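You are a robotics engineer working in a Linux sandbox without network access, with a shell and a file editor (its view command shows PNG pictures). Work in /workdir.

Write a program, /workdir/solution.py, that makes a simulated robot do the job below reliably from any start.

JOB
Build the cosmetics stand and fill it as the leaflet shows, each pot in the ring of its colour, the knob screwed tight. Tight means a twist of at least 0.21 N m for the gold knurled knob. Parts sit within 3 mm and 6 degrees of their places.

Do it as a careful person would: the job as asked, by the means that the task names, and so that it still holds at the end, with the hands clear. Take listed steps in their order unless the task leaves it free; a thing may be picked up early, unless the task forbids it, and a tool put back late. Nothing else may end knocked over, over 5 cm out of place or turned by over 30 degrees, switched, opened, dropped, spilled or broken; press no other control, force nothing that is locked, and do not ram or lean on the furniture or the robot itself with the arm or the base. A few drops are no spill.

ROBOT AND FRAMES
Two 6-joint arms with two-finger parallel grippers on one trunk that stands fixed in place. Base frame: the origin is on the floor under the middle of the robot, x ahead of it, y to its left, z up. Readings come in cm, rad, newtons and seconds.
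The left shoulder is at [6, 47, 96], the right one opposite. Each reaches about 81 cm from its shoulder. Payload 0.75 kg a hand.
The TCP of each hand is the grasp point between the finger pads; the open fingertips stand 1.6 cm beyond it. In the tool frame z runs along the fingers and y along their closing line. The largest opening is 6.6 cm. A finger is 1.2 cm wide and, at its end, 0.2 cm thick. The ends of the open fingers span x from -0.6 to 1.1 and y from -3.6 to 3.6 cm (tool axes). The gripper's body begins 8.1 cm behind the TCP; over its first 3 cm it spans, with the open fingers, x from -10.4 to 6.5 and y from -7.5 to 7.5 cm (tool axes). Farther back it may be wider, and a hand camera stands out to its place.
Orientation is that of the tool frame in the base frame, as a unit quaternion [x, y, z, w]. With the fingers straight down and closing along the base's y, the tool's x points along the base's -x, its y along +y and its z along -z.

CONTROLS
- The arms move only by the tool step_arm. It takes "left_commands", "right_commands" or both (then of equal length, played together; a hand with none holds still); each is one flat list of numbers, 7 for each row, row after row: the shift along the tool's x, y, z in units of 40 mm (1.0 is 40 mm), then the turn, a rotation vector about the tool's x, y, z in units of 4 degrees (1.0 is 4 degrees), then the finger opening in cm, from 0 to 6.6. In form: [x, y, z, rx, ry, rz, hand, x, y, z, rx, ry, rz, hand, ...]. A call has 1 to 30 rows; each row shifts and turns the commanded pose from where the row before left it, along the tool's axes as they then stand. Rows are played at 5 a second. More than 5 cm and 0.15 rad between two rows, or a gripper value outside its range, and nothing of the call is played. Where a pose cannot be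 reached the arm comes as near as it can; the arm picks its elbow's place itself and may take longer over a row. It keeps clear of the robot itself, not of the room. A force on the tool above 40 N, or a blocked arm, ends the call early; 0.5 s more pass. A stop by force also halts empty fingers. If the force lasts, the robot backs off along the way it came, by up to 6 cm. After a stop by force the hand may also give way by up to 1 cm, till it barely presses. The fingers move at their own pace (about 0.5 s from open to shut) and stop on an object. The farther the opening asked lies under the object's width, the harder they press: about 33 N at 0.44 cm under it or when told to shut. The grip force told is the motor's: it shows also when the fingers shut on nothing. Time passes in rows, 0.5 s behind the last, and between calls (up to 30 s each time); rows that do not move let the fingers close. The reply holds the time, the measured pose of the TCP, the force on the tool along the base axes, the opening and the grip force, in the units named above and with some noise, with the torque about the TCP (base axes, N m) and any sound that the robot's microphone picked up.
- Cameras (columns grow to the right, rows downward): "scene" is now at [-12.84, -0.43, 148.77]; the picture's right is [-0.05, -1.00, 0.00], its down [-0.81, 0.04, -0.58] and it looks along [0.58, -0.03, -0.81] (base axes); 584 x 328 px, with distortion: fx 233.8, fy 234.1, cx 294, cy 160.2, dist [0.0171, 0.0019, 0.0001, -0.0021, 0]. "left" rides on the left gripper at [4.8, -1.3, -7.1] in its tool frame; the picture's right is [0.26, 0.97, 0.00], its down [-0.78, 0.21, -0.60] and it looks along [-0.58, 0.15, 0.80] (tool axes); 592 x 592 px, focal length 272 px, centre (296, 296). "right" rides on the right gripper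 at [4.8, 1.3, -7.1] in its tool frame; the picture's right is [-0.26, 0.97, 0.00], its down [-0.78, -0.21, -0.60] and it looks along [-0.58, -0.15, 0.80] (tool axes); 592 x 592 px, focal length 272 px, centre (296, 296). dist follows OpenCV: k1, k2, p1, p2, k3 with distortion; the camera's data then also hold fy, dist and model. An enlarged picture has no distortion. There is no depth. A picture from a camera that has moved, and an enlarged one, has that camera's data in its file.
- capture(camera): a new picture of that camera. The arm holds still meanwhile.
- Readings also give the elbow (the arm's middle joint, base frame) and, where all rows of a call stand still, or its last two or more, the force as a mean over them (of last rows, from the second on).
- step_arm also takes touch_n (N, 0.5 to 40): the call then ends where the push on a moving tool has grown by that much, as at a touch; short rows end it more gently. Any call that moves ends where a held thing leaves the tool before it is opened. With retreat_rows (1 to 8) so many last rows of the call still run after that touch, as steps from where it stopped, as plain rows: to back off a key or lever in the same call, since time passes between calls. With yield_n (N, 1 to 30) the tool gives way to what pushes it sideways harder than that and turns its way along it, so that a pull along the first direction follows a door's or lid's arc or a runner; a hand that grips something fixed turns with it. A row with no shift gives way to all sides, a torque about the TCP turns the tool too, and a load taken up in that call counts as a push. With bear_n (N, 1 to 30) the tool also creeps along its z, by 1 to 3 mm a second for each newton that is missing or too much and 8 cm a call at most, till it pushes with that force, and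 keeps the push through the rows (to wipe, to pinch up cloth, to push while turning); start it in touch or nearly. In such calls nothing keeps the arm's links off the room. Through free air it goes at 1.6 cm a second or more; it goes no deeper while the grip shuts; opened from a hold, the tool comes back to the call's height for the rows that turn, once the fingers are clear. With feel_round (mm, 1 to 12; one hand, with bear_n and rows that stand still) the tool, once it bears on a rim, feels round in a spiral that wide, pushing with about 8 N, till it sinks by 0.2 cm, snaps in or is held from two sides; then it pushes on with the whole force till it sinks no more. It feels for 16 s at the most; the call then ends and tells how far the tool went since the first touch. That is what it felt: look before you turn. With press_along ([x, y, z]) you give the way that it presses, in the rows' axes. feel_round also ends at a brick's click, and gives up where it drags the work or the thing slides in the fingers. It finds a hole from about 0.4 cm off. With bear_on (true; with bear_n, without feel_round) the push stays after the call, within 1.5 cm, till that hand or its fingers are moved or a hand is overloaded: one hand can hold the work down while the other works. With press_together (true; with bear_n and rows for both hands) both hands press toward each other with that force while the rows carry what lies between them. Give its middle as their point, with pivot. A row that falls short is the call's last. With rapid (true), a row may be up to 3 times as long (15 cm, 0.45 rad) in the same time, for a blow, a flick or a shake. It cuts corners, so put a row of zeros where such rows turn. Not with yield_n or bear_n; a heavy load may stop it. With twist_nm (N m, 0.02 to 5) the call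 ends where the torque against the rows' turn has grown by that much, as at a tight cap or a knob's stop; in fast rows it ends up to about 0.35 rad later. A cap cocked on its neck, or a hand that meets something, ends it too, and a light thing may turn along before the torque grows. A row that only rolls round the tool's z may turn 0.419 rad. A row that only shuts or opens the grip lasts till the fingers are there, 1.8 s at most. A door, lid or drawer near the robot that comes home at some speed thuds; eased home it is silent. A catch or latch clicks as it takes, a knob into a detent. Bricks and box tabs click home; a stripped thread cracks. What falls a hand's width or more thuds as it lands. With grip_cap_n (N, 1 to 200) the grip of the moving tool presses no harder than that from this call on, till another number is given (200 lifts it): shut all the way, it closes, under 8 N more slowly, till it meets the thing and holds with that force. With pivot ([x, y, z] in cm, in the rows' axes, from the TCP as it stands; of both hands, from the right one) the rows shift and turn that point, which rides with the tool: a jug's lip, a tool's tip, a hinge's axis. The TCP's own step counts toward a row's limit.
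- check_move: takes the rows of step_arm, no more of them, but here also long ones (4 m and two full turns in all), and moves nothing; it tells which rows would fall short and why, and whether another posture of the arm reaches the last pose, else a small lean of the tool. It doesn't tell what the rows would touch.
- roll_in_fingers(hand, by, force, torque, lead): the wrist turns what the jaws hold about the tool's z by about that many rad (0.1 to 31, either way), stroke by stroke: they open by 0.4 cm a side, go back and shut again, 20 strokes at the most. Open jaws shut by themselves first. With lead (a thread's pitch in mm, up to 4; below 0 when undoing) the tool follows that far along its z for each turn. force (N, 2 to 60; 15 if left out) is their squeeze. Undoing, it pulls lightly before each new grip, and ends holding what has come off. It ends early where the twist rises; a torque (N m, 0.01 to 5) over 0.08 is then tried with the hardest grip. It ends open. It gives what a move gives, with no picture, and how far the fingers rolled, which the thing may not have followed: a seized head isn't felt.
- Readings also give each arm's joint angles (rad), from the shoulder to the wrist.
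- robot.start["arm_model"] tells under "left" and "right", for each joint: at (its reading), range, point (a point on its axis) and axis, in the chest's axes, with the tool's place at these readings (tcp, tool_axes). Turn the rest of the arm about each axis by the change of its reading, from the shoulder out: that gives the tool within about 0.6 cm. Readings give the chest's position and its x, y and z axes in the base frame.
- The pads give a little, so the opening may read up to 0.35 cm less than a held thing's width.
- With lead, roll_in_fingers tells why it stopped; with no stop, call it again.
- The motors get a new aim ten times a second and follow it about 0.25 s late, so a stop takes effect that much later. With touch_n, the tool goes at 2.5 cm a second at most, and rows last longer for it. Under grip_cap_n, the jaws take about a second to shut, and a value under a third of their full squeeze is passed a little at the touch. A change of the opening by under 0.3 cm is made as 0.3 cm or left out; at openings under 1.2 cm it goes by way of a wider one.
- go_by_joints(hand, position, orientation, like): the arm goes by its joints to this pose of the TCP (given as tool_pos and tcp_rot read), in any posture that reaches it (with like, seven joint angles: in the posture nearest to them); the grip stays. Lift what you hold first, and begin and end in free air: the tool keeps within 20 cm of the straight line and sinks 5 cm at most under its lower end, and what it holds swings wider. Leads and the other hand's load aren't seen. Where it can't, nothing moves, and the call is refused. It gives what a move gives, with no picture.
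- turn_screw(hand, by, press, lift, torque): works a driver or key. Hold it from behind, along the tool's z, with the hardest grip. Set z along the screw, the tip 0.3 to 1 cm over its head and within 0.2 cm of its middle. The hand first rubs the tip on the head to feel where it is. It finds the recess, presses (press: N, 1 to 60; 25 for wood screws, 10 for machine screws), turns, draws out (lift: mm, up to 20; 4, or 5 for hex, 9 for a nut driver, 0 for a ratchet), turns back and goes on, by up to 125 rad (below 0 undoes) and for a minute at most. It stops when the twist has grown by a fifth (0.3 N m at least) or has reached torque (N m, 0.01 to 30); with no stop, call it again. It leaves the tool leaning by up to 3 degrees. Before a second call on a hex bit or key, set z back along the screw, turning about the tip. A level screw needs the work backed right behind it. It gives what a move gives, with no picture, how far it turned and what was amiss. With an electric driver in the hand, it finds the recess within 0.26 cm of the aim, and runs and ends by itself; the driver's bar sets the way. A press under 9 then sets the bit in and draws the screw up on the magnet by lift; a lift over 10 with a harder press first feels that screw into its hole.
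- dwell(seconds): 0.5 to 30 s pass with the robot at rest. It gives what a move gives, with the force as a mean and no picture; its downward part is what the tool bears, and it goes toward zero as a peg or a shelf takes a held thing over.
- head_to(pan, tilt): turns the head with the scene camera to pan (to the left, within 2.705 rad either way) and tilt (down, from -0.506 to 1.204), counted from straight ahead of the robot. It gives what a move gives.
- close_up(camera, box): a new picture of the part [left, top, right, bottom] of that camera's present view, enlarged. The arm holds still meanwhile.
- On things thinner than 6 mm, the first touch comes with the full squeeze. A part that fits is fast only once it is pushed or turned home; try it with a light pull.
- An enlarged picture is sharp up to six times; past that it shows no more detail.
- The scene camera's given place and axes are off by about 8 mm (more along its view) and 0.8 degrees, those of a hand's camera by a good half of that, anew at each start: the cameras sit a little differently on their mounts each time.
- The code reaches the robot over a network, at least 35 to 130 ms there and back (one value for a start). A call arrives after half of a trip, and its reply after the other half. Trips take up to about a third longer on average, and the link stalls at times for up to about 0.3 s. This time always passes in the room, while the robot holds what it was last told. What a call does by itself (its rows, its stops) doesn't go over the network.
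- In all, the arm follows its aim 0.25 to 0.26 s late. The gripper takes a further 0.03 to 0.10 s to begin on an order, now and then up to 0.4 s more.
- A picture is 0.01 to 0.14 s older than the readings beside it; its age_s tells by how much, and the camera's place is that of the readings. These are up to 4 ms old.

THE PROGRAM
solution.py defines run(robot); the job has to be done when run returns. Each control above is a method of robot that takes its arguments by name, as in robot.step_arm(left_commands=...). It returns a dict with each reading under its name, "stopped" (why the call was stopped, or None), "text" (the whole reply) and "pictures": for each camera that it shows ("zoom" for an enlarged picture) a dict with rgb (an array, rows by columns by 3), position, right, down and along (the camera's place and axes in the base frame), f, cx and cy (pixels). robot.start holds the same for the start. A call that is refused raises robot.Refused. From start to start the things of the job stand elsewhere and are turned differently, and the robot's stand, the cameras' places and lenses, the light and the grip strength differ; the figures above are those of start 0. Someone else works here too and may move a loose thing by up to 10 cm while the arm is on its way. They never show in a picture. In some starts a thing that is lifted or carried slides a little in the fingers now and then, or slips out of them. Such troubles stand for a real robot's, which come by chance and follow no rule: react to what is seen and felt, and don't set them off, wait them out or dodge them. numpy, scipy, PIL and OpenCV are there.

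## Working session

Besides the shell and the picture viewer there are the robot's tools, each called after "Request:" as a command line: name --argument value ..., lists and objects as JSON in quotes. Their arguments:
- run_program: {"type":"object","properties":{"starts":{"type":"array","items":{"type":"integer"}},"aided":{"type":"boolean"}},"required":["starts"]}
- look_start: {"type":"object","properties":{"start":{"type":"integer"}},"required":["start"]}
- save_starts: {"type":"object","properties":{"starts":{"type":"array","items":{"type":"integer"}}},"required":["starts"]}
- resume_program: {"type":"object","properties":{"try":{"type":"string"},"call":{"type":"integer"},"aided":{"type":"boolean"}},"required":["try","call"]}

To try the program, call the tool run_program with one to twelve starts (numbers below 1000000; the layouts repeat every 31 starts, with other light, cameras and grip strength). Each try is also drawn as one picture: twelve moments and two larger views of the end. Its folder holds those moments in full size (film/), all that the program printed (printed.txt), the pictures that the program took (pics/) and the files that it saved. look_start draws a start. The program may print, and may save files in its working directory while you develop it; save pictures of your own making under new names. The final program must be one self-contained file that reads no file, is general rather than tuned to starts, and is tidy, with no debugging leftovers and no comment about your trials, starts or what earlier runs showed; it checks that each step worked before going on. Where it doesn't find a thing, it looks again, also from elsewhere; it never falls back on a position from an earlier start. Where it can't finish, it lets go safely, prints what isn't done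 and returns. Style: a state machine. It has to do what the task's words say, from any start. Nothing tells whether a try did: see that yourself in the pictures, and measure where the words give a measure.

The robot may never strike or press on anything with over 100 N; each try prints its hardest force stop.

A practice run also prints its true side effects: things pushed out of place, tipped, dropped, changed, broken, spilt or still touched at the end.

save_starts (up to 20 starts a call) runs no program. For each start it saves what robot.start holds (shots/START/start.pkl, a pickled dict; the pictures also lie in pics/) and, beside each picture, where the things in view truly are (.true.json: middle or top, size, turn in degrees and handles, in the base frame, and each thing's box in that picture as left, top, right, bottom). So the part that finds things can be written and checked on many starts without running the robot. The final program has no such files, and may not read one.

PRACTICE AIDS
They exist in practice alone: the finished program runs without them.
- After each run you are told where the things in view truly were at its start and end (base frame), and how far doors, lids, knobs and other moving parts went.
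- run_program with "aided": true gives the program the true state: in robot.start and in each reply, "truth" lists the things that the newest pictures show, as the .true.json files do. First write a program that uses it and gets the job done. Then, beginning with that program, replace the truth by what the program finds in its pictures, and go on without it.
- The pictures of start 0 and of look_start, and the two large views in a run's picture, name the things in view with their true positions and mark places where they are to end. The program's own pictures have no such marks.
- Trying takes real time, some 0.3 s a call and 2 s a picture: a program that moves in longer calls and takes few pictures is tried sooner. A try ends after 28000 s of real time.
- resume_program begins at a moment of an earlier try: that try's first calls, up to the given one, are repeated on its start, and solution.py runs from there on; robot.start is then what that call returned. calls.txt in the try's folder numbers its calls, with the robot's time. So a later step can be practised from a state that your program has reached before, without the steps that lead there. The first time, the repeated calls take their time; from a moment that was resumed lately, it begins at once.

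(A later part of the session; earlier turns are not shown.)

```bash
cd /workdir; cat src/a_geom.py src/b_shape.py src/c_parts.py
```

```text
from collections import Counter
from contextlib import suppress
from copy import copy
from dataclasses import dataclass, field
from enum import Enum, auto
from functools import cache, cached_property
from itertools import chain, permutations, product

import cv2
import numpy as np
from scipy.optimize import least_squares
from scipy.spatial.transform import Rotation

# ------------------------------------------------------------------ frames
# Lengths are in cm, angles in rad; a pose is a 4 x 4 matrix.

UP = np.array([0.0, 0.0, 1.0])
DEG = np.pi / 180


def pose(rot=None, pos=None):
    m = np.eye(4)
    if rot is not None:
        m[:3, :3] = rot
    if pos is not None:
        m[:3, 3] = pos
    return m


def shift(x=0.0, y=0.0, z=0.0):
    return pose(pos=(x, y, z))


def inverse(m):
    return pose(m[:3, :3].T, -m[:3, :3].T @ m[:3, 3])


def apply(m, points):
    return np.asarray(points, float) @ m[:3, :3].T + m[:3, 3]


def rot_y(a):
    c, s = np.cos(a), np.sin(a)
    return np.array([[c, 0, s], [0, 1, 0], [-s, 0, c]])


def rot_z(a):
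    c, s = np.cos(a), np.sin(a)
    return np.array([[c, -s, 0], [s, c, 0], [0, 0, 1]])


def spin(a):
    return pose(rot_z(a))


def rot_of(vector):
    return cv2.Rodrigues(np.asarray(vector, float))[0]


def vector_of(rot):
    return Rotation.from_matrix(rot).as_rotvec()


def norm(v):
    return float(np.linalg.norm(v))


def unit(v):
    return np.asarray(v, float) / (norm(v) + 1e-12)


def wrap(a, period=2 * np.pi):
    return (a + period / 2) % period - period / 2


def bearing(v):
    return float(np.arctan2(v[1], v[0]))


def yaw_of(m):
    return float(np.arctan2(m[1, 0] - m[0, 1], m[0, 0] + m[1, 1]))


def lean_of(m):
    return float(np.arccos(np.clip(m[2, 2], -1, 1)))


def upright(m, height):
    """A pose with its lean taken out, at a height."""
    return pose(rot_z(yaw_of(m)), (*m[:2, 3], height))


def turn_onto(a, b):
    """The least rotation that takes direction a to direction b."""
    axis = np.cross(a, b)
    return rot_of(unit(axis) * np.arctan2(norm(axis), np.dot(a, b)))


def nudged(m, step, about):
    """Pose m shifted by step[:3] and turned by step[3:] about a point, all in the outer frame."""
    rot = rot_of(step[3:])
    return pose(rot, about + step[:3] - rot @ about) @ m


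def step_between(a, b, about):
    """The step for which nudged(a, step, about) is b."""
    d = b @ inverse(a)
    return np.r_[apply(d, about) - about, vector_of(d[:3, :3])]


def blend(a, b, share):
    return nudged(a, step_between(a, b, a[:3, 3]) * share, a[:3, 3])


def apart(a, b):
    """The distance and the angle between two poses."""
    step = step_between(a, b, a[:3, 3])
    return norm(step[:3]), norm(step[3:])


# ------------------------------------------------------------------ shapes

class Shape:
    """A rigid thing: solids (tubes, boxes, balls) that take up room, and edges that show in pictures."""

    PITCH = 0.06
    SKIN = 0.02

    def __init__(self, balls=()):
        self.tubes, self.boxes, self.balls = np.zeros((0, 6)), np.zeros((0, 2, 3)), np.reshape(balls, (-1, 4))
        self.marks, self.walls, self.paints = np.zeros((0, 6)), [], []

    def line(self, a, b):
        a, b = np.array(a, float), np.array(b, float)
        n = int(norm(b - a) / self.PITCH + 1.37)
        t = (np.arange(n)[:, None] + 0.5) / n
        self.marks = np.r_[self.marks, np.c_[a + (b - a) * t, np.tile(unit(b - a), (n, 1))]]

    def loop(self, corners):
        for a, b in zip(corners, np.roll(corners, 1, axis=0)):
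            self.line(a, b)

    def square(self, half, z):
        self.loop([(half, half, z), (-half, half, z), (-half, -half, z), (half, -half, z)])

    def circle(self, r, z, at=(0, 0)):
        n = int(2 * np.pi * r / self.PITCH + 1.37)
        a = np.arange(n) * 2 * np.pi / n
        c, s = np.cos(a), np.sin(a)
        self.marks = np.r_[self.marks, np.c_[at[0] + r * c, at[1] + r * s, np.full(n, z), -s, c, np.zeros(n)]]

    def tube(self, inner, outer, low, high, at=(0, 0), outline=True):
        self.tubes = np.r_[self.tubes, [(*at, inner, outer, low, high)]]
        if outline:
            self.walls.append((*at, outer, low, high))

    def box(self, a, b, quarter=0, edges="top side bottom"):
        ends = np.array([a, b]) @ rot_z(quarter * np.pi / 2).T
        lo, hi = ends.min(0), ends.max(0)
        self.boxes = np.r_[self.boxes, [(lo, hi)]]
        ring = np.array([(lo[0], lo[1], 0), (hi[0], lo[1], 0), (hi[0], hi[1], 0), (lo[0], hi[1], 0)])
        bottom, top = ring + lo[2] * UP, ring + hi[2] * UP
        if "top" in edges:
            self.loop(top)
        if "bottom" in edges:
            self.loop(bottom)
        if "side" in edges:
            for p, q in zip(bottom, top):
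                self.line(p, q)

    def paint(self, colour, start, end):
        """Notes the colour of a round surface that runs from one (radius, height) to another."""
        share, a = (np.arange(60) + 0.5) / 60, np.arange(60) * 2.39996
        r, z = (np.array(start) + share[:, None] * np.subtract(end, start)).T
        self.paints.append((colour, np.c_[r * np.cos(a), r * np.sin(a), z]))

    @cached_property
    def bounds(self):
        """The lowest and the highest corner of a box round all solids."""
        x, y, _, r, low, high = self.tubes.T
        ends = np.r_[np.c_[x - r, y - r, low], np.c_[x + r, y + r, high], self.boxes.reshape(-1, 3),
                     self.balls[:, :3] - self.balls[:, 3:], self.balls[:, :3] + self.balls[:, 3:]]
        return np.array([ends.min(0), ends.max(0)])

    def distance(self, points, within=np.inf):
        """Each point's distance from the solids; beyond `within` it may be told too small."""
        out = box_distance(points, self.bounds[None])[:, 0]
        near = out < within
        if near.any():
            p = points[near]
            x, y, inner, outer, low, high = self.tubes.T
            r = np.hypot(p[:, :1] - x, p[:, 1:2] - y)
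            side = np.maximum(np.where(inner > 0, inner - r, -np.inf), r - outer)
            end = np.maximum(low - p[:, 2:], p[:, 2:] - high)
            tubes = np.hypot(side.clip(0), end.clip(0)) + np.maximum(side, end).clip(max=0)
            balls = np.linalg.norm(p[:, None] - self.balls[:, :3], axis=2) - self.balls[:, 3]
            out[near] = np.c_[tubes, box_distance(p, self.boxes), balls].min(1)
        return out

    def edges(self, eye):
        """Points and tangents of all edges, with the outlines of round walls as seen from eye."""
        out = [self.marks]
        for x, y, r, low, high in self.walls:
            n = int((high - low) / self.PITCH + 1.37)
            z = low + (high - low) * (np.arange(n) + 0.5) / n
            to_eye = eye[:2] - (x, y)
            half = np.arccos(min(r / (norm(to_eye) + 1e-9), 1.0))
            for a in bearing(to_eye) + np.array([half, -half]):
                rows = np.tile([x + r * np.cos(a), y + r * np.sin(a), 0, 0, 0, 1.0], (n, 1))
                rows[:, 2] = z
                out.append(rows)
        return np.concatenate(out)

    def hides(self, points, eye, skin=SKIN):
        """Which points this shape hides from eye; a skin below 0 makes its solids larger."""
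        ray = eye - points
        ray[np.abs(ray) < 1e-9] = 1e-9
        hidden = crosses(points, ray, self.bounds[None], min(skin, 0))
        if not hidden.any():
            return hidden
        p, ray = points[hidden], ray[hidden]
        x, y, inner, outer, low, high = self.tubes.T
        ta, tb = (low + skin - p[:, 2:]) / ray[:, 2:], (high - skin - p[:, 2:]) / ray[:, 2:]
        px, py, a = p[:, :1] - x, p[:, 1:2] - y, ray[:, :1] ** 2 + ray[:, 1:2] ** 2
        mid = -(px * ray[:, :1] + py * ray[:, 1:2]) / a
        miss = px ** 2 + py ** 2 - mid ** 2 * a
        wide = np.sqrt(np.maximum((outer - skin) ** 2 - miss, 0) / a)
        bore = np.sqrt(np.maximum(np.where(inner > 0, inner + skin, 0) ** 2 - miss, 0) / a)
        enter = np.maximum(np.minimum(ta, tb), mid - wide).clip(0)
        leave = np.minimum(np.maximum(ta, tb), mid + wide).clip(max=1)
        by_tubes = ((enter < leave) & ((enter < mid - bore) | (leave > mid + bore))).any(1)
        to_balls = self.balls[:, :3] - p[:, None]
        along = ((to_balls * ray[:, None]).sum(2) / (ray ** 2).sum(1, keepdims=True)).clip(0, 1)
        by_balls = (np.linalg.norm(to_balls - along[..., None] * ray[:, None], axis=2) < self.balls[:, 3] - skin).any(1)
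        hidden[hidden] = by_tubes | by_balls | crosses(p, ray, self.boxes, skin)
        return hidden


def box_distance(points, boxes):
    out = np.maximum(boxes[:, 0] - points[:, None], points[:, None] - boxes[:, 1])
    return np.linalg.norm(out.clip(0), axis=2) + out.max(2, initial=-np.inf).clip(max=0)


def crosses(points, rays, boxes, skin):
    """Which of the stretches from points along rays pass through any of the boxes."""
    ta = (boxes[:, 0] + skin - points[:, None]) / rays[:, None]
    tb = (boxes[:, 1] - skin - points[:, None]) / rays[:, None]
    return (np.minimum(ta, tb).max(2, initial=0) < np.maximum(ta, tb).min(2, initial=1)).any(1)


# ------------------------------------------------------------------ the parts
# A part's frame stands at the middle of its base, with z up its axis.

TABLE, MAT = 74.0, 75.0
MAT_HALF = np.array([15.45, 38.95])
RACKS = np.array([(8.6, y, 0) for y in (-15.0, -19.0, -23.0, -27.0)])
RAILS = np.array([-2.2, 16.0, 0.7])
RING_CIRCLE, SOCKET_CIRCLE = 5.7, 5.0
PLATE, SQUARE_TOP, POST_TOP = 0.99, 10.19, 20.58
DIVIDER_MIDDLE = 5.24
FINGERTIP = 1.6


def diagonal(k, radius):
    return rot_z((k + 0.5) * np.pi / 2)[:2, 0] * radius


def add_pan(s, inner, outer, plate, rim, under=0.0, bore=0.0):
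    s.tube(bore, outer - under, 0, plate, outline=False)
    s.tube(inner, outer, under, rim)
    for r, z in ((outer, rim), (inner, rim), (inner, max(plate, 0.5)), (outer, under)):
        s.circle(r, z)


def add_ring(s, inner, outer, low, high, at=(0, 0), chamfer=0.1):
    s.tube(inner, outer, low, high - chamfer, at)
    s.tube(inner + chamfer, outer, low, high, at, outline=False)
    for r, z in ((outer, high), (outer, low), (inner, low), (inner + chamfer, high), (inner, high - chamfer)):
        s.circle(r, z, at)


def add_square_hub(s, low, high):
    s.box((-1.3, -1.3, low), (1.3, 1.3, high))
    s.square(0.655, high)


def ring_points(k):
    """Points on top of one of the foot's coloured rings."""
    a = np.linspace(0, 2 * np.pi, 40)
    return np.c_[diagonal(k, RING_CIRCLE) + 2.27 * np.c_[np.cos(a), np.sin(a)], np.full(40, 1.59)]


def pan_shape():
    """What of the foot looks the same however it is turned."""
    s = Shape()
    add_pan(s, 9.2, 9.5, PLATE, 2.08, 0.28)
    return s


def foot_shape():
    s = pan_shape()
    for k in range(4):
        add_ring(s, 2.064, 2.4, PLATE, 1.59, diagonal(k, RING_CIRCLE))
        for side in (1, -1):
            s.box((8.32, side * 0.255, PLATE), (9.12, side * 0.54, 1.96), k, "top side")
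    s.box((-0.478, -0.478, PLATE), (0.478, 0.478, SQUARE_TOP))
    s.tube(0, 0.426, SQUARE_TOP, 18.59)
    s.tube(0, 0.398, 18.59, POST_TOP - 0.13)
    s.tube(0, 0.3, 18.59, POST_TOP, outline=False)
    for r, z in ((0.426, 18.59), (0.398, POST_TOP - 0.13), (0.3, POST_TOP)):
        s.circle(r, z)
    s.paint("white", (2.0, PLATE), (9.0, PLATE))
    return s


def column_shape():
    s = Shape()
    add_square_hub(s, 0, 7.0)
    for k in range(4):
        for side in (1, -1):
            s.box((1.3, side * 0.244, 0), (1.99, side * 0.549, 7.0), k)
    s.paint("white", (0.85, 7.0), (1.2, 7.0))
    return s


def pot_shape(colour):
    s = Shape()
    s.tube(0, 2.0, 0, 4.08)
    s.tube(0, 1.85, 0, 4.2, outline=False)
    for r, z in ((2.0, 0.05), (2.0, 1.0), (2.0, 2.32), (2.0, 2.87), (1.85, 4.2)):
        s.circle(r, z)
    s.paint(colour, (0.5, 4.2), (1.8, 4.2))
    s.paint(colour, (2.0, 2.5), (2.0, 4.0))
    return s


def divider_shape():
    s = Shape()
    s.box((-3.8, -0.2, 0), (3.8, 0.2, 6.0))
    s.paints.append(("pale", np.array(list(product(np.linspace(-3.3, 3.3, 7), (-0.2, 0.2), (3.5, 4.5, 5.5, 6.0))))))
    return s


def tray_shape():
    s = Shape()
    add_pan(s, 6.93, 7.2, 0.5, 1.0, 0.2, 0.6)
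    for k in range(4):
        add_ring(s, 1.04, 1.345, 0.5, 2.1, diagonal(k, SOCKET_CIRCLE))
    add_square_hub(s, 0.5, 2.6)
    s.paint("white", (2.0, 0.5), (6.8, 0.5))
    return s


def lipstick_shape():
    s = Shape()
    s.tube(0, 1.0, 0, 7.1)
    s.tube(0, 0.89, 0, 7.2, outline=False)
    for r, z in ((1.0, 0), (1.0, 2.6), (0.89, 7.2)):
        s.circle(r, z)
    s.paint("gold", (1.0, 0.2), (1.0, 2.4))
    s.paint("red", (1.0, 2.8), (1.0, 7.1))
    return s


def spacer_shape():
    s = Shape()
    add_ring(s, 0.47, 1.1, 0, 6.6)
    s.paint("gold", (1.1, 0.1), (1.1, 6.5))
    return s


def washer_shape():
    s = Shape()
    add_ring(s, 0.44, 1.2, 0, 0.4, chamfer=0.07)
    s.paint("white", (0.65, 0.4), (1.05, 0.4))
    return s


def dish_shape():
    s = Shape()
    add_pan(s, 5.045, 5.305, 0.39, 1.39, 0.48, 0.47)
    add_ring(s, 0.47, 1.3, 0.39, 1.59)
    s.paint("pink", (1.7, 0.6), (4.85, 0.6))
    return s


def knob_shape():
    s = Shape()
    s.tube(0, 1.0, 0, 1.0)
    s.tube(0, 1.5, 1.0, 2.2)
    s.tube(0, 1.1, 2.2, 2.6, outline=False)
    for r, z in ((1.0, 0), (1.5, 1.0), (1.5, 2.2), (1.1, 2.6)):
        s.circle(r, z)
    s.paint("gold", (1.5, 1.05), (1.5, 2.15))
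    s.paint("gold", (1.45, 2.25), (0.9, 2.6))
    return s


def mat_shape():
    s = Shape()
    s.box((*-MAT_HALF, TABLE - MAT), (*MAT_HALF, 0), edges="top")
    return s


def racks_shape():
    """The dividers' racks, in the mat's frame."""
    s = Shape()
    for middle, y, _ in RACKS:
        for x in (middle - 2.65, middle + 2.65):
            for side in (1, -1):
                s.box((x - 0.55, y + side * 0.25, 0), (x + 0.55, y + side * 0.55, 1.5), edges="")
    return s


def rails_shape():
    """The rails that bear the washer, in its frame."""
    s = Shape()
    for side in (1, -1):
        s.box((side * 0.55, -1.9, -RAILS[2]), (side * 0.85, 1.9, 0), edges="")
    return s


def block(a, b):
    s = Shape()
    s.box(a, b, edges="")
    return s


def room_shapes():
    """The table, the walls of its alcove and the room that the leaflet takes, in the mat's frame."""
    return [block((-22.5, -62, -9), (49, 62, TABLE - MAT)), block((-22.5, -75, -9), (60, -61.5, 150)),
            block((-60, 61.5, -9), (60, 75, 150)), block((21, -36, -1), (49, 24, 30))]


def platform_shape():
    """The robot's own platform, in the base frame."""
    return block((-30, -60, 70), (17.5, 60, 83))


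@dataclass(eq=False)
class Grip:
    """A way to hold a part: the tool's pose in the part's frame, and the part's width there."""
    tool: np.ndarray
    width: float
    cost: float


def grips(width, height, bite, tilts, x=0.0, about=0.0, roll=0.0, cost=0.0):
    """Grips that cross the part's axis at a height, a bite behind the fingertips; the first tilt is the best."""
    return [Grip(shift(x, 0, height) @ spin(about * DEG) @ pose(rot_y(np.pi - t * DEG)) @ spin(roll * DEG)
                 @ shift(z=bite - FINGERTIP), width, cost + 0.3 * k) for k, t in enumerate(tilts)]


def flat_on_pads(hold):
    """The nearest pose in the tool's frame in which a part's middle plane lies between the pads."""
    across = hold[:3, 1] * np.sign(hold[1, 1])
    return pose(turn_onto(across, (0, 1, 0)) @ hold[:3, :3], hold[:3, 3] * (1, 0, 1))


@dataclass
class Guide:
    """What a part enters on its way down to its seat."""
    top: float            # its height over the foot's base
    x: float = 0.0        # where on its x axis the part enters it
    room: float = 0.0     # how far along that axis the part keeps from its seat meanwhile


@dataclass(eq=False)
class Kind:
    name: str
    shape: Shape
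    folds: int            # turns about its axis that leave it the same; 0 for a round part
    colour: str
    patch: tuple          # the height and the radius of what has that colour
    level: float          # the height of its seat on the stand
    guides: list
    grips: list
    can_lie: bool = False
    drop: float = 0.0     # how far over its seat it is let go
    squeeze: float = 200  # the hardest grip, in N, that it is given
    play: tuple = (0.07, 0.07, 0.4)   # how near the hand has to bring it over a guide

    @property
    def radius(self):
        return float(self.shape.bounds[1, 0])

    @property
    def half_width(self):
        return float(self.shape.bounds[1, 1])

    @property
    def height(self):
        return float(self.shape.bounds[1, 2])

    @property
    def middle(self):
        return UP * min(self.height / 2, self.patch[0])

    @property
    def turns(self):
        return TURNS[::len(TURNS) // (self.folds or len(TURNS))]

    @property
    def depth(self):
        """How far it goes down from the first guide to its seat."""
        return self.guides[0].top - self.level

    @property
    def misses(self):
        """Poses, in its seat's frame, in which one of its ends stands beside its guide."""
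        return [shift(guide.x) @ spin(turn) @ shift(-guide.x) for guide in self.guides if guide.x for turn in (-7 * DEG, 7 * DEG)]

    @cached_property
    def outline(self):
        """Some points all over it."""
        return self.shape.marks[::max(len(self.shape.marks) // 110, 1), :3]

    def turned_like(self, place, other):
        """A pose that is the same as place to this part, turned about its axis to be nearest to another."""
        turn = yaw_of(inverse(place) @ other)
        return place @ spin(turn - wrap(turn, 2 * np.pi / self.folds) if self.folds else turn)


TURNS = np.array([spin(a * DEG) for a in range(0, 360, 15)])
LYING = (55, 45, 62, -45, -55, 75, 90, -90, 110, -110, 125, -125)
ROUND_POST, SQUARE_POST = Guide(POST_TOP), Guide(SQUARE_TOP)
RING, SOCKET, GROOVE, LUGS = Guide(1.59), Guide(10.09), Guide(7.99, -3.5, 0.05), Guide(2.08, 3.5, -0.2)
FOOT = Kind("foot", foot_shape(), 4, "white", (1.0, 8.0), 0, [],
            grips(0.8, 19.2, 1.3, (30, 15, 45, 0, 58)) + grips(0.8, 20.2, 0.5, (15, 0, 30, 45), cost=2))
PUSHES = [grip for about in (0, 25, -25, 50, -50)
          for grip in grips(0.0, 0.95, 0.0, (40, 50, 30, 60), x=-10.6, about=about, cost=abs(about) / 50)]
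COLUMN = Kind("column", column_shape(), 4, "white", (7.0, 1.6), PLATE, [ROUND_POST, SQUARE_POST],
              grips(3.98, 5.5, 1.6, (57, 65, 73)) + grips(3.68, 5.5, 1.9, (57, 65, 73), about=45, cost=1.5)
              + grips(3.98, 5.5, 1.2, (30,) + LYING, cost=3), True)
POTS = [Kind(f"{colour} pot", pot_shape(colour), 0, colour, (3.8, 1.9), PLATE, [RING],
             grips(4.0, 3.2, 1.2, (30, 20, 42, 10, 52)) + grips(4.0, 2.7, 0.8, LYING, cost=2)
             + [grips(4.2, 2.1, 0.8, (90,), roll=roll, cost=6)[0] for roll in (90, -90)], True, squeeze=3.5)
        for colour in ("blue", "purple", "green", "yellow")]
DIVIDER = Kind("divider", divider_shape(), 2, "pink", (6.0, 1.0), PLATE, [GROOVE, LUGS],
               grips(0.4, 4.9, 1.4, (40, 50, 32, 60), x=-1.8) + grips(0.4, 5.1, 1.2, (40, 50, 60), x=-2.7, cost=2),
               play=(0.07, 0.025, 0.4))
TRAY = Kind("tray", tray_shape(), 4, "white", (0.5, 6.0), 7.99, [ROUND_POST, SQUARE_POST],
            grips(2.6, 1.95, 0.9, (35, 42, 28, 50)))
LIPSTICK = Kind("lipstick", lipstick_shape(), 0, "red", (4.9, 1.6), 8.49, [SOCKET],
                grips(2.0, 5.8, 1.3, (35, 25, 45, 12, 55, 65)) + grips(2.0, 5.2, 0.45, LYING, cost=2), True, squeeze=12)
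SPACER = Kind("spacer", spacer_shape(), 0, "gold", (3.3, 1.8), 10.59, [ROUND_POST],
              grips(2.2, 5.5, 1.3, (35, 45, 25, 55, 65, 75)) + grips(2.2, 5.0, 0.5, LYING, cost=2), True)
DISH = Kind("dish", dish_shape(), 0, "pink", (0.6, 4.8), 17.19, [ROUND_POST],
            grips(2.6, 1.4, 0.45, (28, 20, 36, 45, 52)))
WASHER = Kind("washer", washer_shape(), 0, "white", (0.4, 1.1), 18.79, [ROUND_POST],
              grips(2.4, 0.2, 0.3, (20, 10, 30, 40)), drop=0.7)
KNOB = Kind("knob", knob_shape(), 0, "gold", (1.8, 1.4), 19.19, [ROUND_POST],
            grips(3.0, 1.6, 0.9, (0,)) + grips(3.0, 1.6, 0.7, (30, 42, 52), cost=1), drop=0.8)
LEAFLET = [[COLUMN], POTS, [DIVIDER] * 4, [TRAY], [LIPSTICK] * 4, [SPACER], [DISH], [WASHER], [KNOB]]
```

```bash
cd /workdir; cat src/d_vision.py src/e_arm.py
```

```text
# ------------------------------------------------------------------ pictures

def camera_pose(picture):
    axes = np.array([picture["right"], picture["down"], picture["along"]]).T
    return pose(Rotation.from_matrix(axes).as_matrix(), picture["position"])


def stitched(tiles):
    """One picture out of enlarged ones that were taken from the same place."""
    f = np.mean([t["f"] for t in tiles])
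    centres = [np.array([t["cx"], t["cy"]]) for t in tiles]
    low = np.min([-c / t["f"] for t, c in zip(tiles, centres)], 0)
    high = np.max([(t["rgb"].shape[1::-1] - c) / t["f"] for t, c in zip(tiles, centres)], 0)
    size = ((high - low) * f).astype(int)
    rgb = np.zeros((size[1], size[0], 3), np.uint8)
    for t, c in zip(tiles, centres):
        scale = f / t["f"]
        warp = np.c_[np.eye(2) * scale, (0.5 - c) * scale - low * f - 0.5]
        cv2.warpAffine(np.asarray(t["rgb"], np.uint8), warp, size.tolist(), rgb, cv2.INTER_LINEAR, cv2.BORDER_TRANSPARENT)
    return dict(tiles[0], rgb=rgb, f=f, cx=-low[0] * f, cy=-low[1] * f)


class View:
    """One picture without distortion, and the pose of its camera (z along the view)."""

    BINS = 8

    def __init__(self, picture):
        self.f, self.centre = picture["f"], np.array([picture["cx"], picture["cy"]]) - 0.5
        self.rgb = np.ascontiguousarray(picture["rgb"], np.uint8)
        self.pose = camera_pose(picture)
        self.size = np.array(self.rgb.shape[1::-1])
        tone = (np.arange(256, dtype=np.float32) / 255 + 0.01) ** 0.65 * 255
        self.tone = cv2.GaussianBlur(tone[self.rgb], (0, 0), 0.9)
        gx = cv2.Sobel(self.tone, cv2.CV_32F, 1, 0) / 8
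        gy = cv2.Sobel(self.tone, cv2.CV_32F, 0, 1) / 8
        xx, yy, xy = (gx * gx).sum(2), (gy * gy).sum(2), (gx * gy).sum(2)
        self.slope = np.sqrt((xx + yy + np.hypot(xx - yy, 2 * xy)) / 2)
        self.facing = np.arctan2(2 * xy, xx - yy) / 2
        self.grain = float(np.clip(np.percentile(self.slope[::3, ::3], 35), 0.5, 3.0))
        self._gaps = None

    @property
    def eye(self):
        return self.pose[:3, 3]

    def project(self, points):
        """Pixels and depths of points."""
        local = (np.asarray(points, float) - self.eye) @ self.pose[:3, :3]
        depth = np.maximum(local[..., 2:], 1e-3)
        return self.centre + self.f * local[..., :2] / depth, depth[..., 0]

    def shows(self, pixels, border=2):
        return ((pixels >= border) & (pixels <= self.size - 1 - border)).all(-1)

    def ground(self, pixels, height):
        """Where the rays through these pixels meet a level plane."""
        flat = (np.asarray(pixels, float) - self.centre) / self.f
        rays = np.concatenate([flat, np.ones_like(flat[..., :1])], -1) @ self.pose[:3, :3].T
        return self.eye + rays * (height - self.eye[2]) / rays[..., 2:]

    def sample(self, image, points):
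        """The values of an image of this view where it shows a table of points; 0 outside it."""
        at = self.project(points)[0].clip(-9999, 9999).astype(np.float32)
        return cv2.remap(image, at[..., 0], at[..., 1], cv2.INTER_LINEAR)

    def gaps(self):
        """For each edge direction, every pixel's distance from the next edge of that direction."""
        if self._gaps is None:
            rows, cols = np.indices(self.slope.shape, np.float32)
            dx, dy = np.cos(self.facing), np.sin(self.facing)
            ridge = self.slope > 2.2 * self.grain + 0.6
            for s in (1, -1):
                ridge &= self.slope >= cv2.remap(self.slope, cols + s * dx, rows + s * dy, cv2.INTER_LINEAR)
            _, labels, stats, _ = cv2.connectedComponentsWithStats(ridge.astype(np.uint8))
            ridge &= stats[labels, cv2.CC_STAT_AREA] >= 6
            maps = []
            for b in range(self.BINS):
                alike = np.abs(wrap(self.facing - b * np.pi / self.BINS, np.pi)) < 0.33
                maps.append(cv2.distanceTransform((~(ridge & alike)).astype(np.uint8), cv2.DIST_L2, 3))
            self._gaps = np.minimum(maps, 200)
        return self._gaps

    def crossings(self, pixels, normals, reach):
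        """Edges met along each normal: their offsets in pixels and their weights (0 where there is none)."""
        steps = np.arange(-reach - 2, reach + 3)
        tangents = normals[:, ::-1] * (1, -1)
        profile = 0
        for along in (-1.5, 0, 1.5):
            at = ((pixels + along * tangents)[:, None] + steps[:, None] * normals[:, None]).astype(np.float32)
            profile = profile + cv2.remap(self.tone, at[..., 0], at[..., 1], cv2.INTER_LINEAR,
                                          borderMode=cv2.BORDER_REPLICATE) / 3
        slope = np.linalg.norm(profile[:, 2:] - profile[:, :-2], axis=2) / 2
        before, here, after = slope[:, :-2], slope[:, 1:-1], slope[:, 2:]
        peak = (here >= before) & (here > after) & (here > 1.5 * self.grain + 0.4)
        offsets = steps[2:-2] + np.clip((after - before) / (2 * (2 * here - before - after) + 1e-6), -0.5, 0.5)
        return offsets, np.where(peak, here ** 2 / (here ** 2 + (3 * self.grain + 1) ** 2), 0)


def hidden(points, eye, bodies, skin):
    """Which points the bodies (shapes with their poses) hide from eye."""
    out = np.zeros(len(points), bool)
    if len(points):
        middle = points.mean(0)
        ray, size = middle - eye, np.linalg.norm(points - middle, axis=1).max()
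        for shape, place in bodies:
            to_body = apply(place, shape.bounds.mean(0)) - eye
            aside = norm(to_body - ray * min(max(to_body @ ray / (ray @ ray), 0), 1))
            if aside < size + norm(shape.bounds[1] - shape.bounds[0]) / 2:
                back = inverse(place)
                out[~out] = shape.hides(apply(back, points[~out]), apply(back, eye), skin)
    return out


def visible_edges(view, bodies, others, spacing):
    """Points and tangents of the edges of bodies that the view can show, some spacing pixels apart."""
    found = []
    for shape, place in bodies:
        rows = shape.edges(apply(inverse(place), view.eye))
        points, tangents = apply(place, rows[:, :3]), rows[:, 3:] @ place[:3, :3].T
        pixels, depth = view.project(points)
        length = np.linalg.norm(view.project(points + tangents * Shape.PITCH)[0] - pixels, axis=1)
        keep = view.shows(pixels) & (depth > 1) & ((np.arange(len(rows)) * 0.618034) % 1 < length / spacing)
        found.append(np.c_[points, tangents][keep])
    found = np.concatenate(found)
    for group, skin in ((bodies, Shape.SKIN), (others, -0.05)):
        found = found[~hidden(found[:, :3], view.eye, group, skin)]
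    return found[:, :3], found[:, 3:]


def image_motion(view, points, tangents, about):
    """Pixels, edge normals, and how the pixels move with a step of the body (see nudged)."""
    pixels, depth = view.project(points)
    flat = (pixels - view.centre) / view.f
    axes = view.pose[:3, :3].T
    by_shift = (axes[:2] - flat[..., None] * axes[2]) * (view.f / depth)[:, None, None]
    along = (by_shift * tangents[:, None]).sum(2)
    normals = along[:, ::-1] * (1, -1) / (np.linalg.norm(along, axis=1, keepdims=True) + 1e-9)
    return pixels, normals, np.concatenate([by_shift, np.cross((points - about)[:, None], by_shift)], 2)


def spread(place=0.0, height=None, lean=0.0, yaw=None):
    """A square root of the covariance of a step: cm sideways and upward, degrees of lean and yaw."""
    height, yaw = place if height is None else height, lean if yaw is None else yaw
    return np.diag([place, place, height, lean * DEG, lean * DEG, yaw * DEG])


@dataclass
class Fit:
    pose: np.ndarray
    match: float          # share of the visible edges that the pictures show
    count: int            # number of edge points that could be seen
    doubt: np.ndarray     # standard error of the step at the body's middle


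def best_of(fits):
    return max(fits, key=lambda fit: fit.match)


class Fitter:
    """Finds the pose of rigidly joined shapes from their edges in some views."""

    def __init__(self, views, bodies, others=(), middle=(0, 0, 0)):
        self.views, self.bodies, self.others, self.middle = views, bodies, list(others), middle
        self.rng = np.random.default_rng(0)

    def edges(self, view, place, spacing):
        return visible_edges(view, [(s, place @ m) for s, m in self.bodies], self.others, spacing)

    def search(self, guess, root, keep):
        """The best few poses near a guess, by annealed sampling."""
        about = apply(guess, self.middle)
        tables = []
        for view in self.views:
            points, tangents = self.edges(view, guess, 5)
            pick = self.rng.permutation(len(points))[:260 // len(self.views)]
            if len(pick) > 5:
                pixels, normals, motion = image_motion(view, points[pick], tangents[pick], about)
                bins = np.round(np.arctan2(normals[:, 1], normals[:, 0]) / np.pi * View.BINS).astype(int)
                tables.append((view, pixels, (motion @ root).astype(np.float32), bins % View.BINS))
        if not tables:
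            return [guess]
        size = root.shape[1]
        cloud = self.rng.normal(size=(2500, size)).astype(np.float32)
        stiff = sum(np.einsum("nij,nik->jk", m, m) / len(m) for _, _, m, _ in tables) / len(tables)
        blur = np.sqrt(np.trace(stiff)) / 4
        for _ in range(9):
            blur = max(blur, 1.2)
            score = -0.004 * (cloud ** 2).sum(1)
            for view, pixels, motion, bins in tables:
                at = np.rint(pixels[..., None] + motion @ cloud.T).astype(int)
                gap = view.gaps()[bins[:, None], at[:, 1].clip(0, view.size[1] - 1),
                                  at[:, 0].clip(0, view.size[0] - 1)]
                score += (1 / (1 + (gap / blur) ** 2)).mean(0) / len(tables)
            cloud = cloud[np.argsort(-score)[:70]]
            if blur <= 1.2:
                break
            scatter = np.linalg.cholesky(np.linalg.inv(stiff / (1.3 * blur) ** 2 + 4 * np.eye(size)))
            noise = self.rng.normal(size=(1050, size)) @ scatter.T
            cloud = np.r_[cloud, np.tile(cloud, (15, 1)) + noise].astype(np.float32)
            blur *= 0.62
        best = []
        for c in cloud:
            if len(best) < keep and all((c - b) @ stiff @ (c - b) > 9 for b in best):
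                best.append(c)
        return [nudged(guess, root @ b, about) for b in best]

    def refine(self, place, guess, root, widths=(5.0, 3.0, 1.8, 1.0)):
        """Robust least squares on the edge offsets, with the guess and its spread as a prior."""
        about = apply(guess, self.middle)
        z = np.linalg.lstsq(root, step_between(guess, place, about), rcond=None)[0]
        match, count, system = 0.0, 0, np.eye(len(z))
        for width in widths:
            place = nudged(guess, root @ z, about)
            reach, rows, offsets, weights = int(2 * width + 2), [], [], []
            for view in self.views:
                points, tangents = self.edges(view, place, 5)
                if len(points):
                    pixels, normals, motion = image_motion(view, points, tangents, apply(place, self.middle))
                    o, w = view.crossings(pixels, normals, reach)
                    rows.append((motion * normals[..., None]).sum(1) @ root)
                    offsets.append(o)
                    weights.append(w)
            if not rows:
                break
            rows, offsets, weights = np.concatenate(rows), np.concatenate(offsets), np.concatenate(weights)
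            index, change = np.arange(len(rows)), np.zeros(len(z))
            for _ in range(5):
                miss = offsets - (rows @ change)[:, None]
                pull = weights / (1 + (miss / width) ** 2) ** 2
                best = pull.argmax(1)
                w = pull[index, best] / (2.5 * width) ** 2
                system = rows.T @ (rows * w[:, None]) + np.eye(len(z))
                change = np.linalg.solve(system, rows.T @ (w * offsets[index, best]) - z)
            z = z + change
            miss = offsets - (rows @ change)[:, None]
            match, count = float((np.sqrt(weights) * np.exp(-(miss / 1.5) ** 4)).max(1).mean()), len(rows)
        doubt = np.sqrt(np.diag(root @ np.linalg.solve(system, root.T)))
        return Fit(nudged(guess, root @ z, about), match, count, doubt)

    def find(self, guess, root, keep=3):
        return best_of(self.refine(p, guess, root) for p in self.search(guess, root, keep))


# ------------------------------------------------------------------ arms

class Trouble(Exception):
    """A step did not work as planned."""


class Linkage:
    """Kinematics and bulk of one arm; joint angles are counted alike on both sides."""

    UPPER, CRANK, FORE, HAND = np.hypot(30, 6), np.arctan2(6, 30), 30.0, 19.97
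    REACH = 59.0
    LOW = np.array([-2.0, -1.60, 0.15, -2.6, 0.25, -2.9])
    HIGH = np.array([2.0, 1.20, 2.80, 2.6, 2.05, 2.9])

    def __init__(self, hand, chest):
        self.hand, self.base = hand, shift(*np.add(chest, (6, 47 * hand, 0)))
        self.finger = np.array([(x, r + 0.05 * (FINGERTIP - z), z, r)
                                for z in (1.45, 1.0, 0.4, -0.3, -1.1, -2.0, -3.0, -4.2, -5.5, -7.0)
                                for r in [np.interp(z, (-4, 1.6), (1.05, 0.13))]
                                for half in [np.interp(z, (-6, -5, 1.6), (2.0, 2.7, 0.6)) - r]
                                for x in np.linspace(-half, half, 4 if z > -2.5 else 3)])
        self.palm = np.array([(x, y, -9.3, 1.7) for x in (-1.2, 1.2) for y in np.linspace(-6.2, 6.2, 7)]
                             + [(-1.4, y, -12.0, 3.1) for y in (-1.5, 1.5)]
                             + [(x, y, -12.3, 2.6) for x in (-5.5, -7.5, -9.5) for y in (-1, 1)]
                             + [(3.5, -1.4 * hand, -9.0, 1.5), (5.4, -1.45 * hand, -7.9, 1.8), (0, 0, -16, 3.8)])

    def chain(self, q):
        """The tool's pose, and the places of wrist and elbow."""
        waist = self.base[:3, :3] @ rot_z(q[0])
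        elbow = self.base[:3, 3] + waist @ rot_y(q[1] + self.CRANK)[:, 2] * self.UPPER
        fore = waist @ rot_y(q[1] + q[2])
        wrist = elbow + fore[:, 2] * self.FORE
        rot = fore @ rot_z(q[3]) @ rot_y(q[4]) @ rot_z(q[5])
        return pose(rot, wrist + rot[:, 2] * self.HAND), wrist, elbow

    def tool(self, q):
        return self.chain(q)[0]

    def wrist(self, tools):
        """The wrist's place, counted from the shoulder."""
        return (tools[..., :3, 3] - tools[..., :3, 2] * self.HAND - self.base[:3, 3]) @ self.base[:3, :3]

    def posture(self, tools):
        """The joint angles for each tool pose, with the wrist bent forward."""
        w = self.wrist(tools)
        span = np.linalg.norm(w, axis=-1)
        waist = np.arctan2(w[..., 1], w[..., 0])
        bend = np.arccos(np.clip((span ** 2 - self.UPPER ** 2 - self.FORE ** 2) / (2 * self.UPPER * self.FORE), -1, 1))
        upper = np.arccos(w[..., 2] / span) - np.arctan2(self.FORE * np.sin(bend), self.UPPER + self.FORE * np.cos(bend))
        cw, sw, cp, sp = np.cos(waist), np.sin(waist), np.cos(upper + bend), np.sin(upper + bend)
        fore = np.stack([np.stack(axis, -1) for axis in
                         ((cw * cp, sw * cp, -sp), (-sw, cw, 0 * sw), (cw * sp, sw * sp, cp))], -2)
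        r = fore @ self.base[:3, :3].T @ tools[..., :3, :3]
        return np.stack([waist, upper - self.CRANK, bend + self.CRANK, np.arctan2(r[..., 1, 2], r[..., 0, 2]),
                         np.arccos(np.clip(r[..., 2, 2], -1, 1)), np.arctan2(r[..., 2, 1], -r[..., 2, 0])], -1)

    def arc(self, start, end, share):
        """A tool pose on the way between two, with the wrist on a smooth curve round the waist's axis."""
        (xa, ya, za), (xb, yb, zb) = self.wrist(start), self.wrist(end)
        flat, rot = complex(xa, ya) ** (1 - share) * complex(xb, yb) ** share, blend(start, end, share)[:3, :3]
        return pose(rot, apply(self.base, (flat.real, flat.imag, za + share * (zb - za))) + rot[:, 2] * self.HAND)

    def reaches(self, tools, spare=0.0):
        q = self.posture(tools)
        within = ((q > self.LOW + 0.1 * spare) & (q < self.HIGH - 0.1 * spare)).all(-1)
        return within & (np.linalg.norm(self.wrist(tools), axis=-1) < self.REACH - spare)

    def fingers(self, opening):
        """Balls (middle and radius) that fill the fingers, in the tool's frame."""
        one = self.finger + (0, opening / 2, 0, 0)
        return np.r_[one, one * (1, -1, 1, 1)]

    def bulk(self, q, opening, load=()):
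        """Balls that fill the forearm, the gripper and its load, in the base frame."""
        tool, wrist, elbow = self.chain(q)
        hand = np.r_[self.fingers(opening), self.palm, np.reshape(load, (-1, 4))]
        fore = np.c_[np.linspace(wrist, elbow, 6), np.full(6, 4.3)]
        return np.r_[np.c_[apply(tool, hand[:, :3]), hand[:, 3]], fore]


class Arm(Linkage):
    """One arm with its gripper and camera. Poses are true ones; `read` is the arm as its motors tell it."""

    OPEN, EMPTY = 6.6, 0.15
    SAG = np.array([0, 0.015, 0.010, 0, 0, 0])
    BACK_OFF = np.array([0.009, 0.032, 0.018, 0, 0, 0])
    STROKE = 2.7          # how far the last joint turns either way
    SLACK = 1.0           # how far the command has to rise before a hand that came down follows
    WAIST_PLAY = 0.004    # how far the waist's command has to turn back before the waist follows

    def __init__(self, robot, side, chest):
        super().__init__(1 if side == "left" else -1, chest)
        self.robot, self.side, self.read = robot, side, Linkage(self.hand, chest)
        self.offsets, self.mount_error, self.mount, self.lens = np.zeros(6), np.eye(4), None, None
        self.take_readings(robot.start)
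        self.aim, self.opening, self.waist_way = self.read_pose, self.OPEN, 1
        self.park = self.posture(pose(rot_y(np.pi), (24, 39 * self.hand, 109)))

    def take_readings(self, reply):
        turn, place, self.width, torque = (reply[f"{self.side}_{name}"]
                                           for name in ("tcp_rot", "tool_pos", "gripper_width", "wrist_torque"))
        self.read_pose = pose(Rotation.from_quat(turn).as_matrix(), place)
        self.twist = -self.read_pose[:3, 2] @ torque

    def find_mount(self):
        """Notes where the readings put the camera on the resting hand."""
        self.call("dwell", seconds=1.0)
        before = self.read_pose
        self.lens = self.robot.capture(camera=self.side)["pictures"][self.side]
        self.call("dwell", seconds=0.5)
        self.mount = inverse(blend(before, self.read_pose, 0.5)) @ camera_pose(self.lens)

    @property
    def joints(self):
        return self.read.posture(self.read_pose) + self.offsets

    @property
    def pose(self):
        return self.tool(self.joints)

    def aim_for(self, true):
        """The command for a true pose, if the joints give way as they do now."""
        return self.read.tool(self.posture(true) - self.joints + self.read.posture(self.aim))

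    def as_read(self, move):
        return self.read_pose[:3, :3] @ self.pose[:3, :3].T @ move

    def screen(self):
        """The fingers, as they hide things from the hand's own camera."""
        return Shape(self.fingers(self.width)), self.pose

    def look(self, points=None, margin=0.0):
        """A view of the hand's camera: the whole picture, or enlarged round some points."""
        box = None
        if points is not None:
            local = apply(inverse(self.pose @ self.mount_error @ self.mount), points)
            depth = np.maximum(local[:, 2:], 2.0)
            pixels = self.lens["f"] * local[:, :2] / depth + (self.lens["cx"], self.lens["cy"])
            whole = self.lens["rgb"].shape[0]
            size = max(np.ptp(pixels, axis=0).max() + 2 * margin * self.lens["f"] / depth.min(), whole / 4)
            if size < 0.85 * whole:
                corner = ((pixels.min(0) + pixels.max(0) - size) / 2).clip(0, whole - size - 0.1)
                box = np.r_[corner, corner + size].round(1).tolist()
        if box:
            view = View(self.robot.close_up(camera=self.side, box=box)["pictures"]["zoom"])
        else:
            view = View(self.robot.capture(camera=self.side)["pictures"][self.side])
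        self.read_pose = view.pose @ inverse(self.mount)
        view.pose = self.pose @ self.mount_error @ self.mount
        return view

    def call(self, control, **arguments):
        try:
            reply = getattr(self.robot, control)(**arguments)
        except self.robot.Refused as refusal:
            self.aim = self.read_pose
            raise Trouble(f"the {self.side} arm refused a move: {refusal}")
        self.take_readings(reply)
        return reply

    def play(self, aims, **options):
        """Steps the command through these poses, one row each."""
        for first in range(0, len(aims), 30):
            rows = []
            for aim in aims[first:first + 30]:
                step = inverse(self.aim) @ aim
                move, turn = (step[:3, 3] / 4).round(3), (vector_of(step[:3, :3]) / (4 * DEG)).round(3)
                self.aim = self.aim @ pose(rot_of(turn * 4 * DEG), move * 4)
                rows += [*move.tolist(), *turn.tolist(), float(self.opening)]
            reply = self.call("step_arm", **{f"{self.side}_commands": rows}, **options)
            if reply["stopped"]:
                self.aim = self.read_pose
                raise Trouble(f"the {self.side} arm stopped: {reply['stopped']}")

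    @staticmethod
    def paced(path, shift_step, turn_step):
        """Poses along a path (a function of the share of the way), at most these steps apart, easing in and out."""
        shares = np.linspace(0, 1, 25)
        poses = [path(share) for share in shares]
        steps = np.array([step_between(a, b, a[:3, 3]) for a, b in zip(poses, poses[1:])])
        sizes = np.maximum(np.linalg.norm(steps[:, :3], axis=1) / shift_step, np.linalg.norm(steps[:, 3:], axis=1) / turn_step)
        way = np.r_[0, np.cumsum(sizes + 1e-6)]
        speeds = np.ones(int(way[-1]) + (3 if way[-1] > 2 else 1))
        if len(speeds) > 3:
            speeds[[0, 1, -2, -1]] = 0.3, 0.7, 0.7, 0.3
        return [path(share) for share in np.interp(np.cumsum(speeds) / speeds.sum() * way[-1], way, shares)]

    def renew_aim(self):
        """Gives a free hand its pose as a new command, if it has come to rest far off the one that was reckoned."""
        distance, angle = apart(self.aim, self.read_pose)
        if distance > 1.8 or angle > 2.5 * DEG:
            with suppress(Trouble):
                self.swing(self.read.posture(self.read_pose) - self.SAG)

    def travel(self, postures):
        """Goes through these postures, with all joints moving evenly between them."""
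        self.renew_aim()
        aims, here = [], self.read.posture(self.aim)
        for q in postures:
            there = q - self.offsets - self.SAG
            aims += self.paced(lambda share: self.read.tool(here + share * (there - here)), 4.4, 0.13)
            here = there
        self.play(aims)
        if norm(self.pose[:3, 3] - self.tool(postures[-1])[:3, 3]) > 4:
            self.aim = self.read_pose
            raise Trouble(f"the {self.side} arm fell short")

    def glide(self, *moves, step=1.5, **options):
        """Shifts the tool along straight lines."""
        aims = [self.aim]
        for move in map(self.as_read, moves):
            start = aims[-1]
            aims += self.paced(lambda share: shift(*move * share) @ start, step, 1.0)
        self.play(aims[1:], **options)

    def sidle(self, aside, down, step):
        """Shifts the tool down and a little aside; where the waist has to turn back, its play is taken up."""
        around = np.cross(UP, (self.pose - self.base)[:3, 3])
        if self.waist_way * aside @ unit(around) < -0.04:
            self.waist_way = -self.waist_way
            aside = aside + around * self.waist_way * self.WAIST_PLAY
        self.glide(aside - UP * down, step=step)

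    def draw(self, move, step=1.0):
        """Shifts the tool by at least about this much, however far its command lies the other way."""
        way, goal = unit(move), self.pose[:3, 3] + move
        for _ in range(5):
            short = (goal - self.pose[:3, 3]) @ way
            if short > 0.3:
                self.glide(way * (short + 0.6 * self.SLACK), step=step)

    def steer(self, target, step):
        """Moves and turns the tool along an arc to a pose."""
        start = self.pose
        self.play(self.paced(lambda share: self.aim_for(self.arc(start, target, share)), step, 0.05 * step))
        if apart(self.pose, target)[1] > 12 * DEG:
            self.aim = self.read_pose
            raise Trouble(f"the {self.side} arm fell short")

    def settle(self, frame, target, play, onward=-UP, rounds=6):
        """Brings a frame that rides with the tool to a target pose, and tells whether it is within the play.

        The joints stick, so each try comes from the same side, the one from which the tool is to go onward.
        """
        self.renew_aim()
        tool = target @ inverse(frame)
        turns_back = self.posture(shift(*onward) @ tool) - self.posture(tool) < (-0.001, -np.inf, -0.003, 0, 0, 0)
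        back_off = np.where(turns_back, -self.BACK_OFF, self.BACK_OFF)
        self.waist_way = np.sign(back_off[0])
        for done in range(rounds + 1):
            here = self.pose @ frame
            miss = step_between(here, target, here[:3, 3])
            square = norm(miss[3:]) < 0.6 * DEG or done > 2
            near = norm(miss[:3] @ target[:3, :3] / play) < 1
            if done == rounds or done and square and near:
                return near
            if square:
                aim = shift(*self.as_read(miss[:3]) * (0.75 if done > 1 else 1)) @ self.aim
            else:
                aim = self.aim_for(tool)
            q = self.read.posture(aim)
            back = shift(*self.read.chain(q - back_off)[1] - self.read.chain(q)[1]) @ aim
            start = self.aim
            away = self.paced(lambda share: blend(start, back, share), 2.0, 0.08)
            self.play([*(away if len(away) > 1 else [blend(start, back, 0.5), back]), blend(back, aim, 0.5), aim, aim])

    def tries(self, aims, **options):
        """Plays rows that may well end early, and tells whether they run to their end."""
        try:
            self.play(aims, **options)
        except Trouble:
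            return False
        if "bear_n" in options:
            self.aim = self.read_pose
        return True

    def feel(self, width, force):
        """Presses what the hand holds down, and feels round for a hole in a spiral of this width in mm."""
        self.tries([self.aim] * 2, bear_n=force, feel_round=width, press_along=(-self.pose[2, :3]).round(3).tolist())

    def roll(self, angle, pace=0.41, **options):
        """Turns the last joint to an angle, and tells whether it gets there."""
        turn = angle - self.read.posture(self.aim)[5]
        return self.tries([self.aim @ spin(a) for a in np.linspace(0, turn, int(abs(turn) / pace) + 2)[1:]], **options)

    def grip(self, opening, **options):
        self.opening = opening
        self.play([self.aim], **options)

    def swing(self, q):
        """Goes by the joints to a posture."""
        aim = self.read.tool(q)
        signs = np.array([-self.hand, 1, 1, -self.hand, 1, -self.hand])
        reply = self.call("go_by_joints", hand=self.side, position=aim[:3, 3].tolist(),
                          orientation=Rotation.from_matrix(aim[:3, :3]).as_quat().tolist(),
                          like=np.insert(q * signs, 2, 0).tolist())
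        self.aim = self.read_pose if reply["stopped"] else aim
        if reply["stopped"]:
            raise Trouble(f"the {self.side} arm stopped: {reply['stopped']}")

    def stow(self):
        """Goes to the parking posture without knowing the room: folded close when it starts on the outer side."""
        q = self.joints
        if q[0] * self.hand > -0.1:
            folded = np.array([q[0], -0.87, 1.9, 0, 1.95, np.pi / 2 * self.hand])
            self.swing(folded)
            self.swing(np.r_[self.park[0], folded[1:]])
        elif self.pose[2, 3] < self.tool(self.park)[2, 3] - 3:
            self.swing(np.minimum(q + (0, -0.22, 0, 0, 0.22, 0), self.HIGH))
        self.swing(self.park)


class Head:
    """The scene camera, which stays turned to the table."""

    def __init__(self, robot, pan):
        self.robot, self.correction = robot, np.eye(4)
        robot.head_to(pan=pan, tilt=0.9)
        self.whole = View(robot.capture(camera="scene")["pictures"]["scene"])

    def look(self, points, columns=1, rows=1):
        """A view round some points, stitched from enlarged pictures."""
        pixels = self.whole.project(apply(inverse(self.correction), points))[0]
        low, high = pixels.min(0).clip(0, self.whole.size - 20), pixels.max(0).clip(20, self.whole.size)
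        tile, tiles = (high - low) / (columns, rows), []
        for at in np.ndindex(columns, rows):
            box = np.r_[(low + tile * at - 3).clip(0), np.minimum(low + tile * at + tile + 3, self.whole.size)]
            tiles.append(self.robot.close_up(camera="scene", box=box.tolist())["pictures"]["zoom"])
        view = View(stitched(tiles))
        view.pose = self.correction @ view.pose
        return view
```

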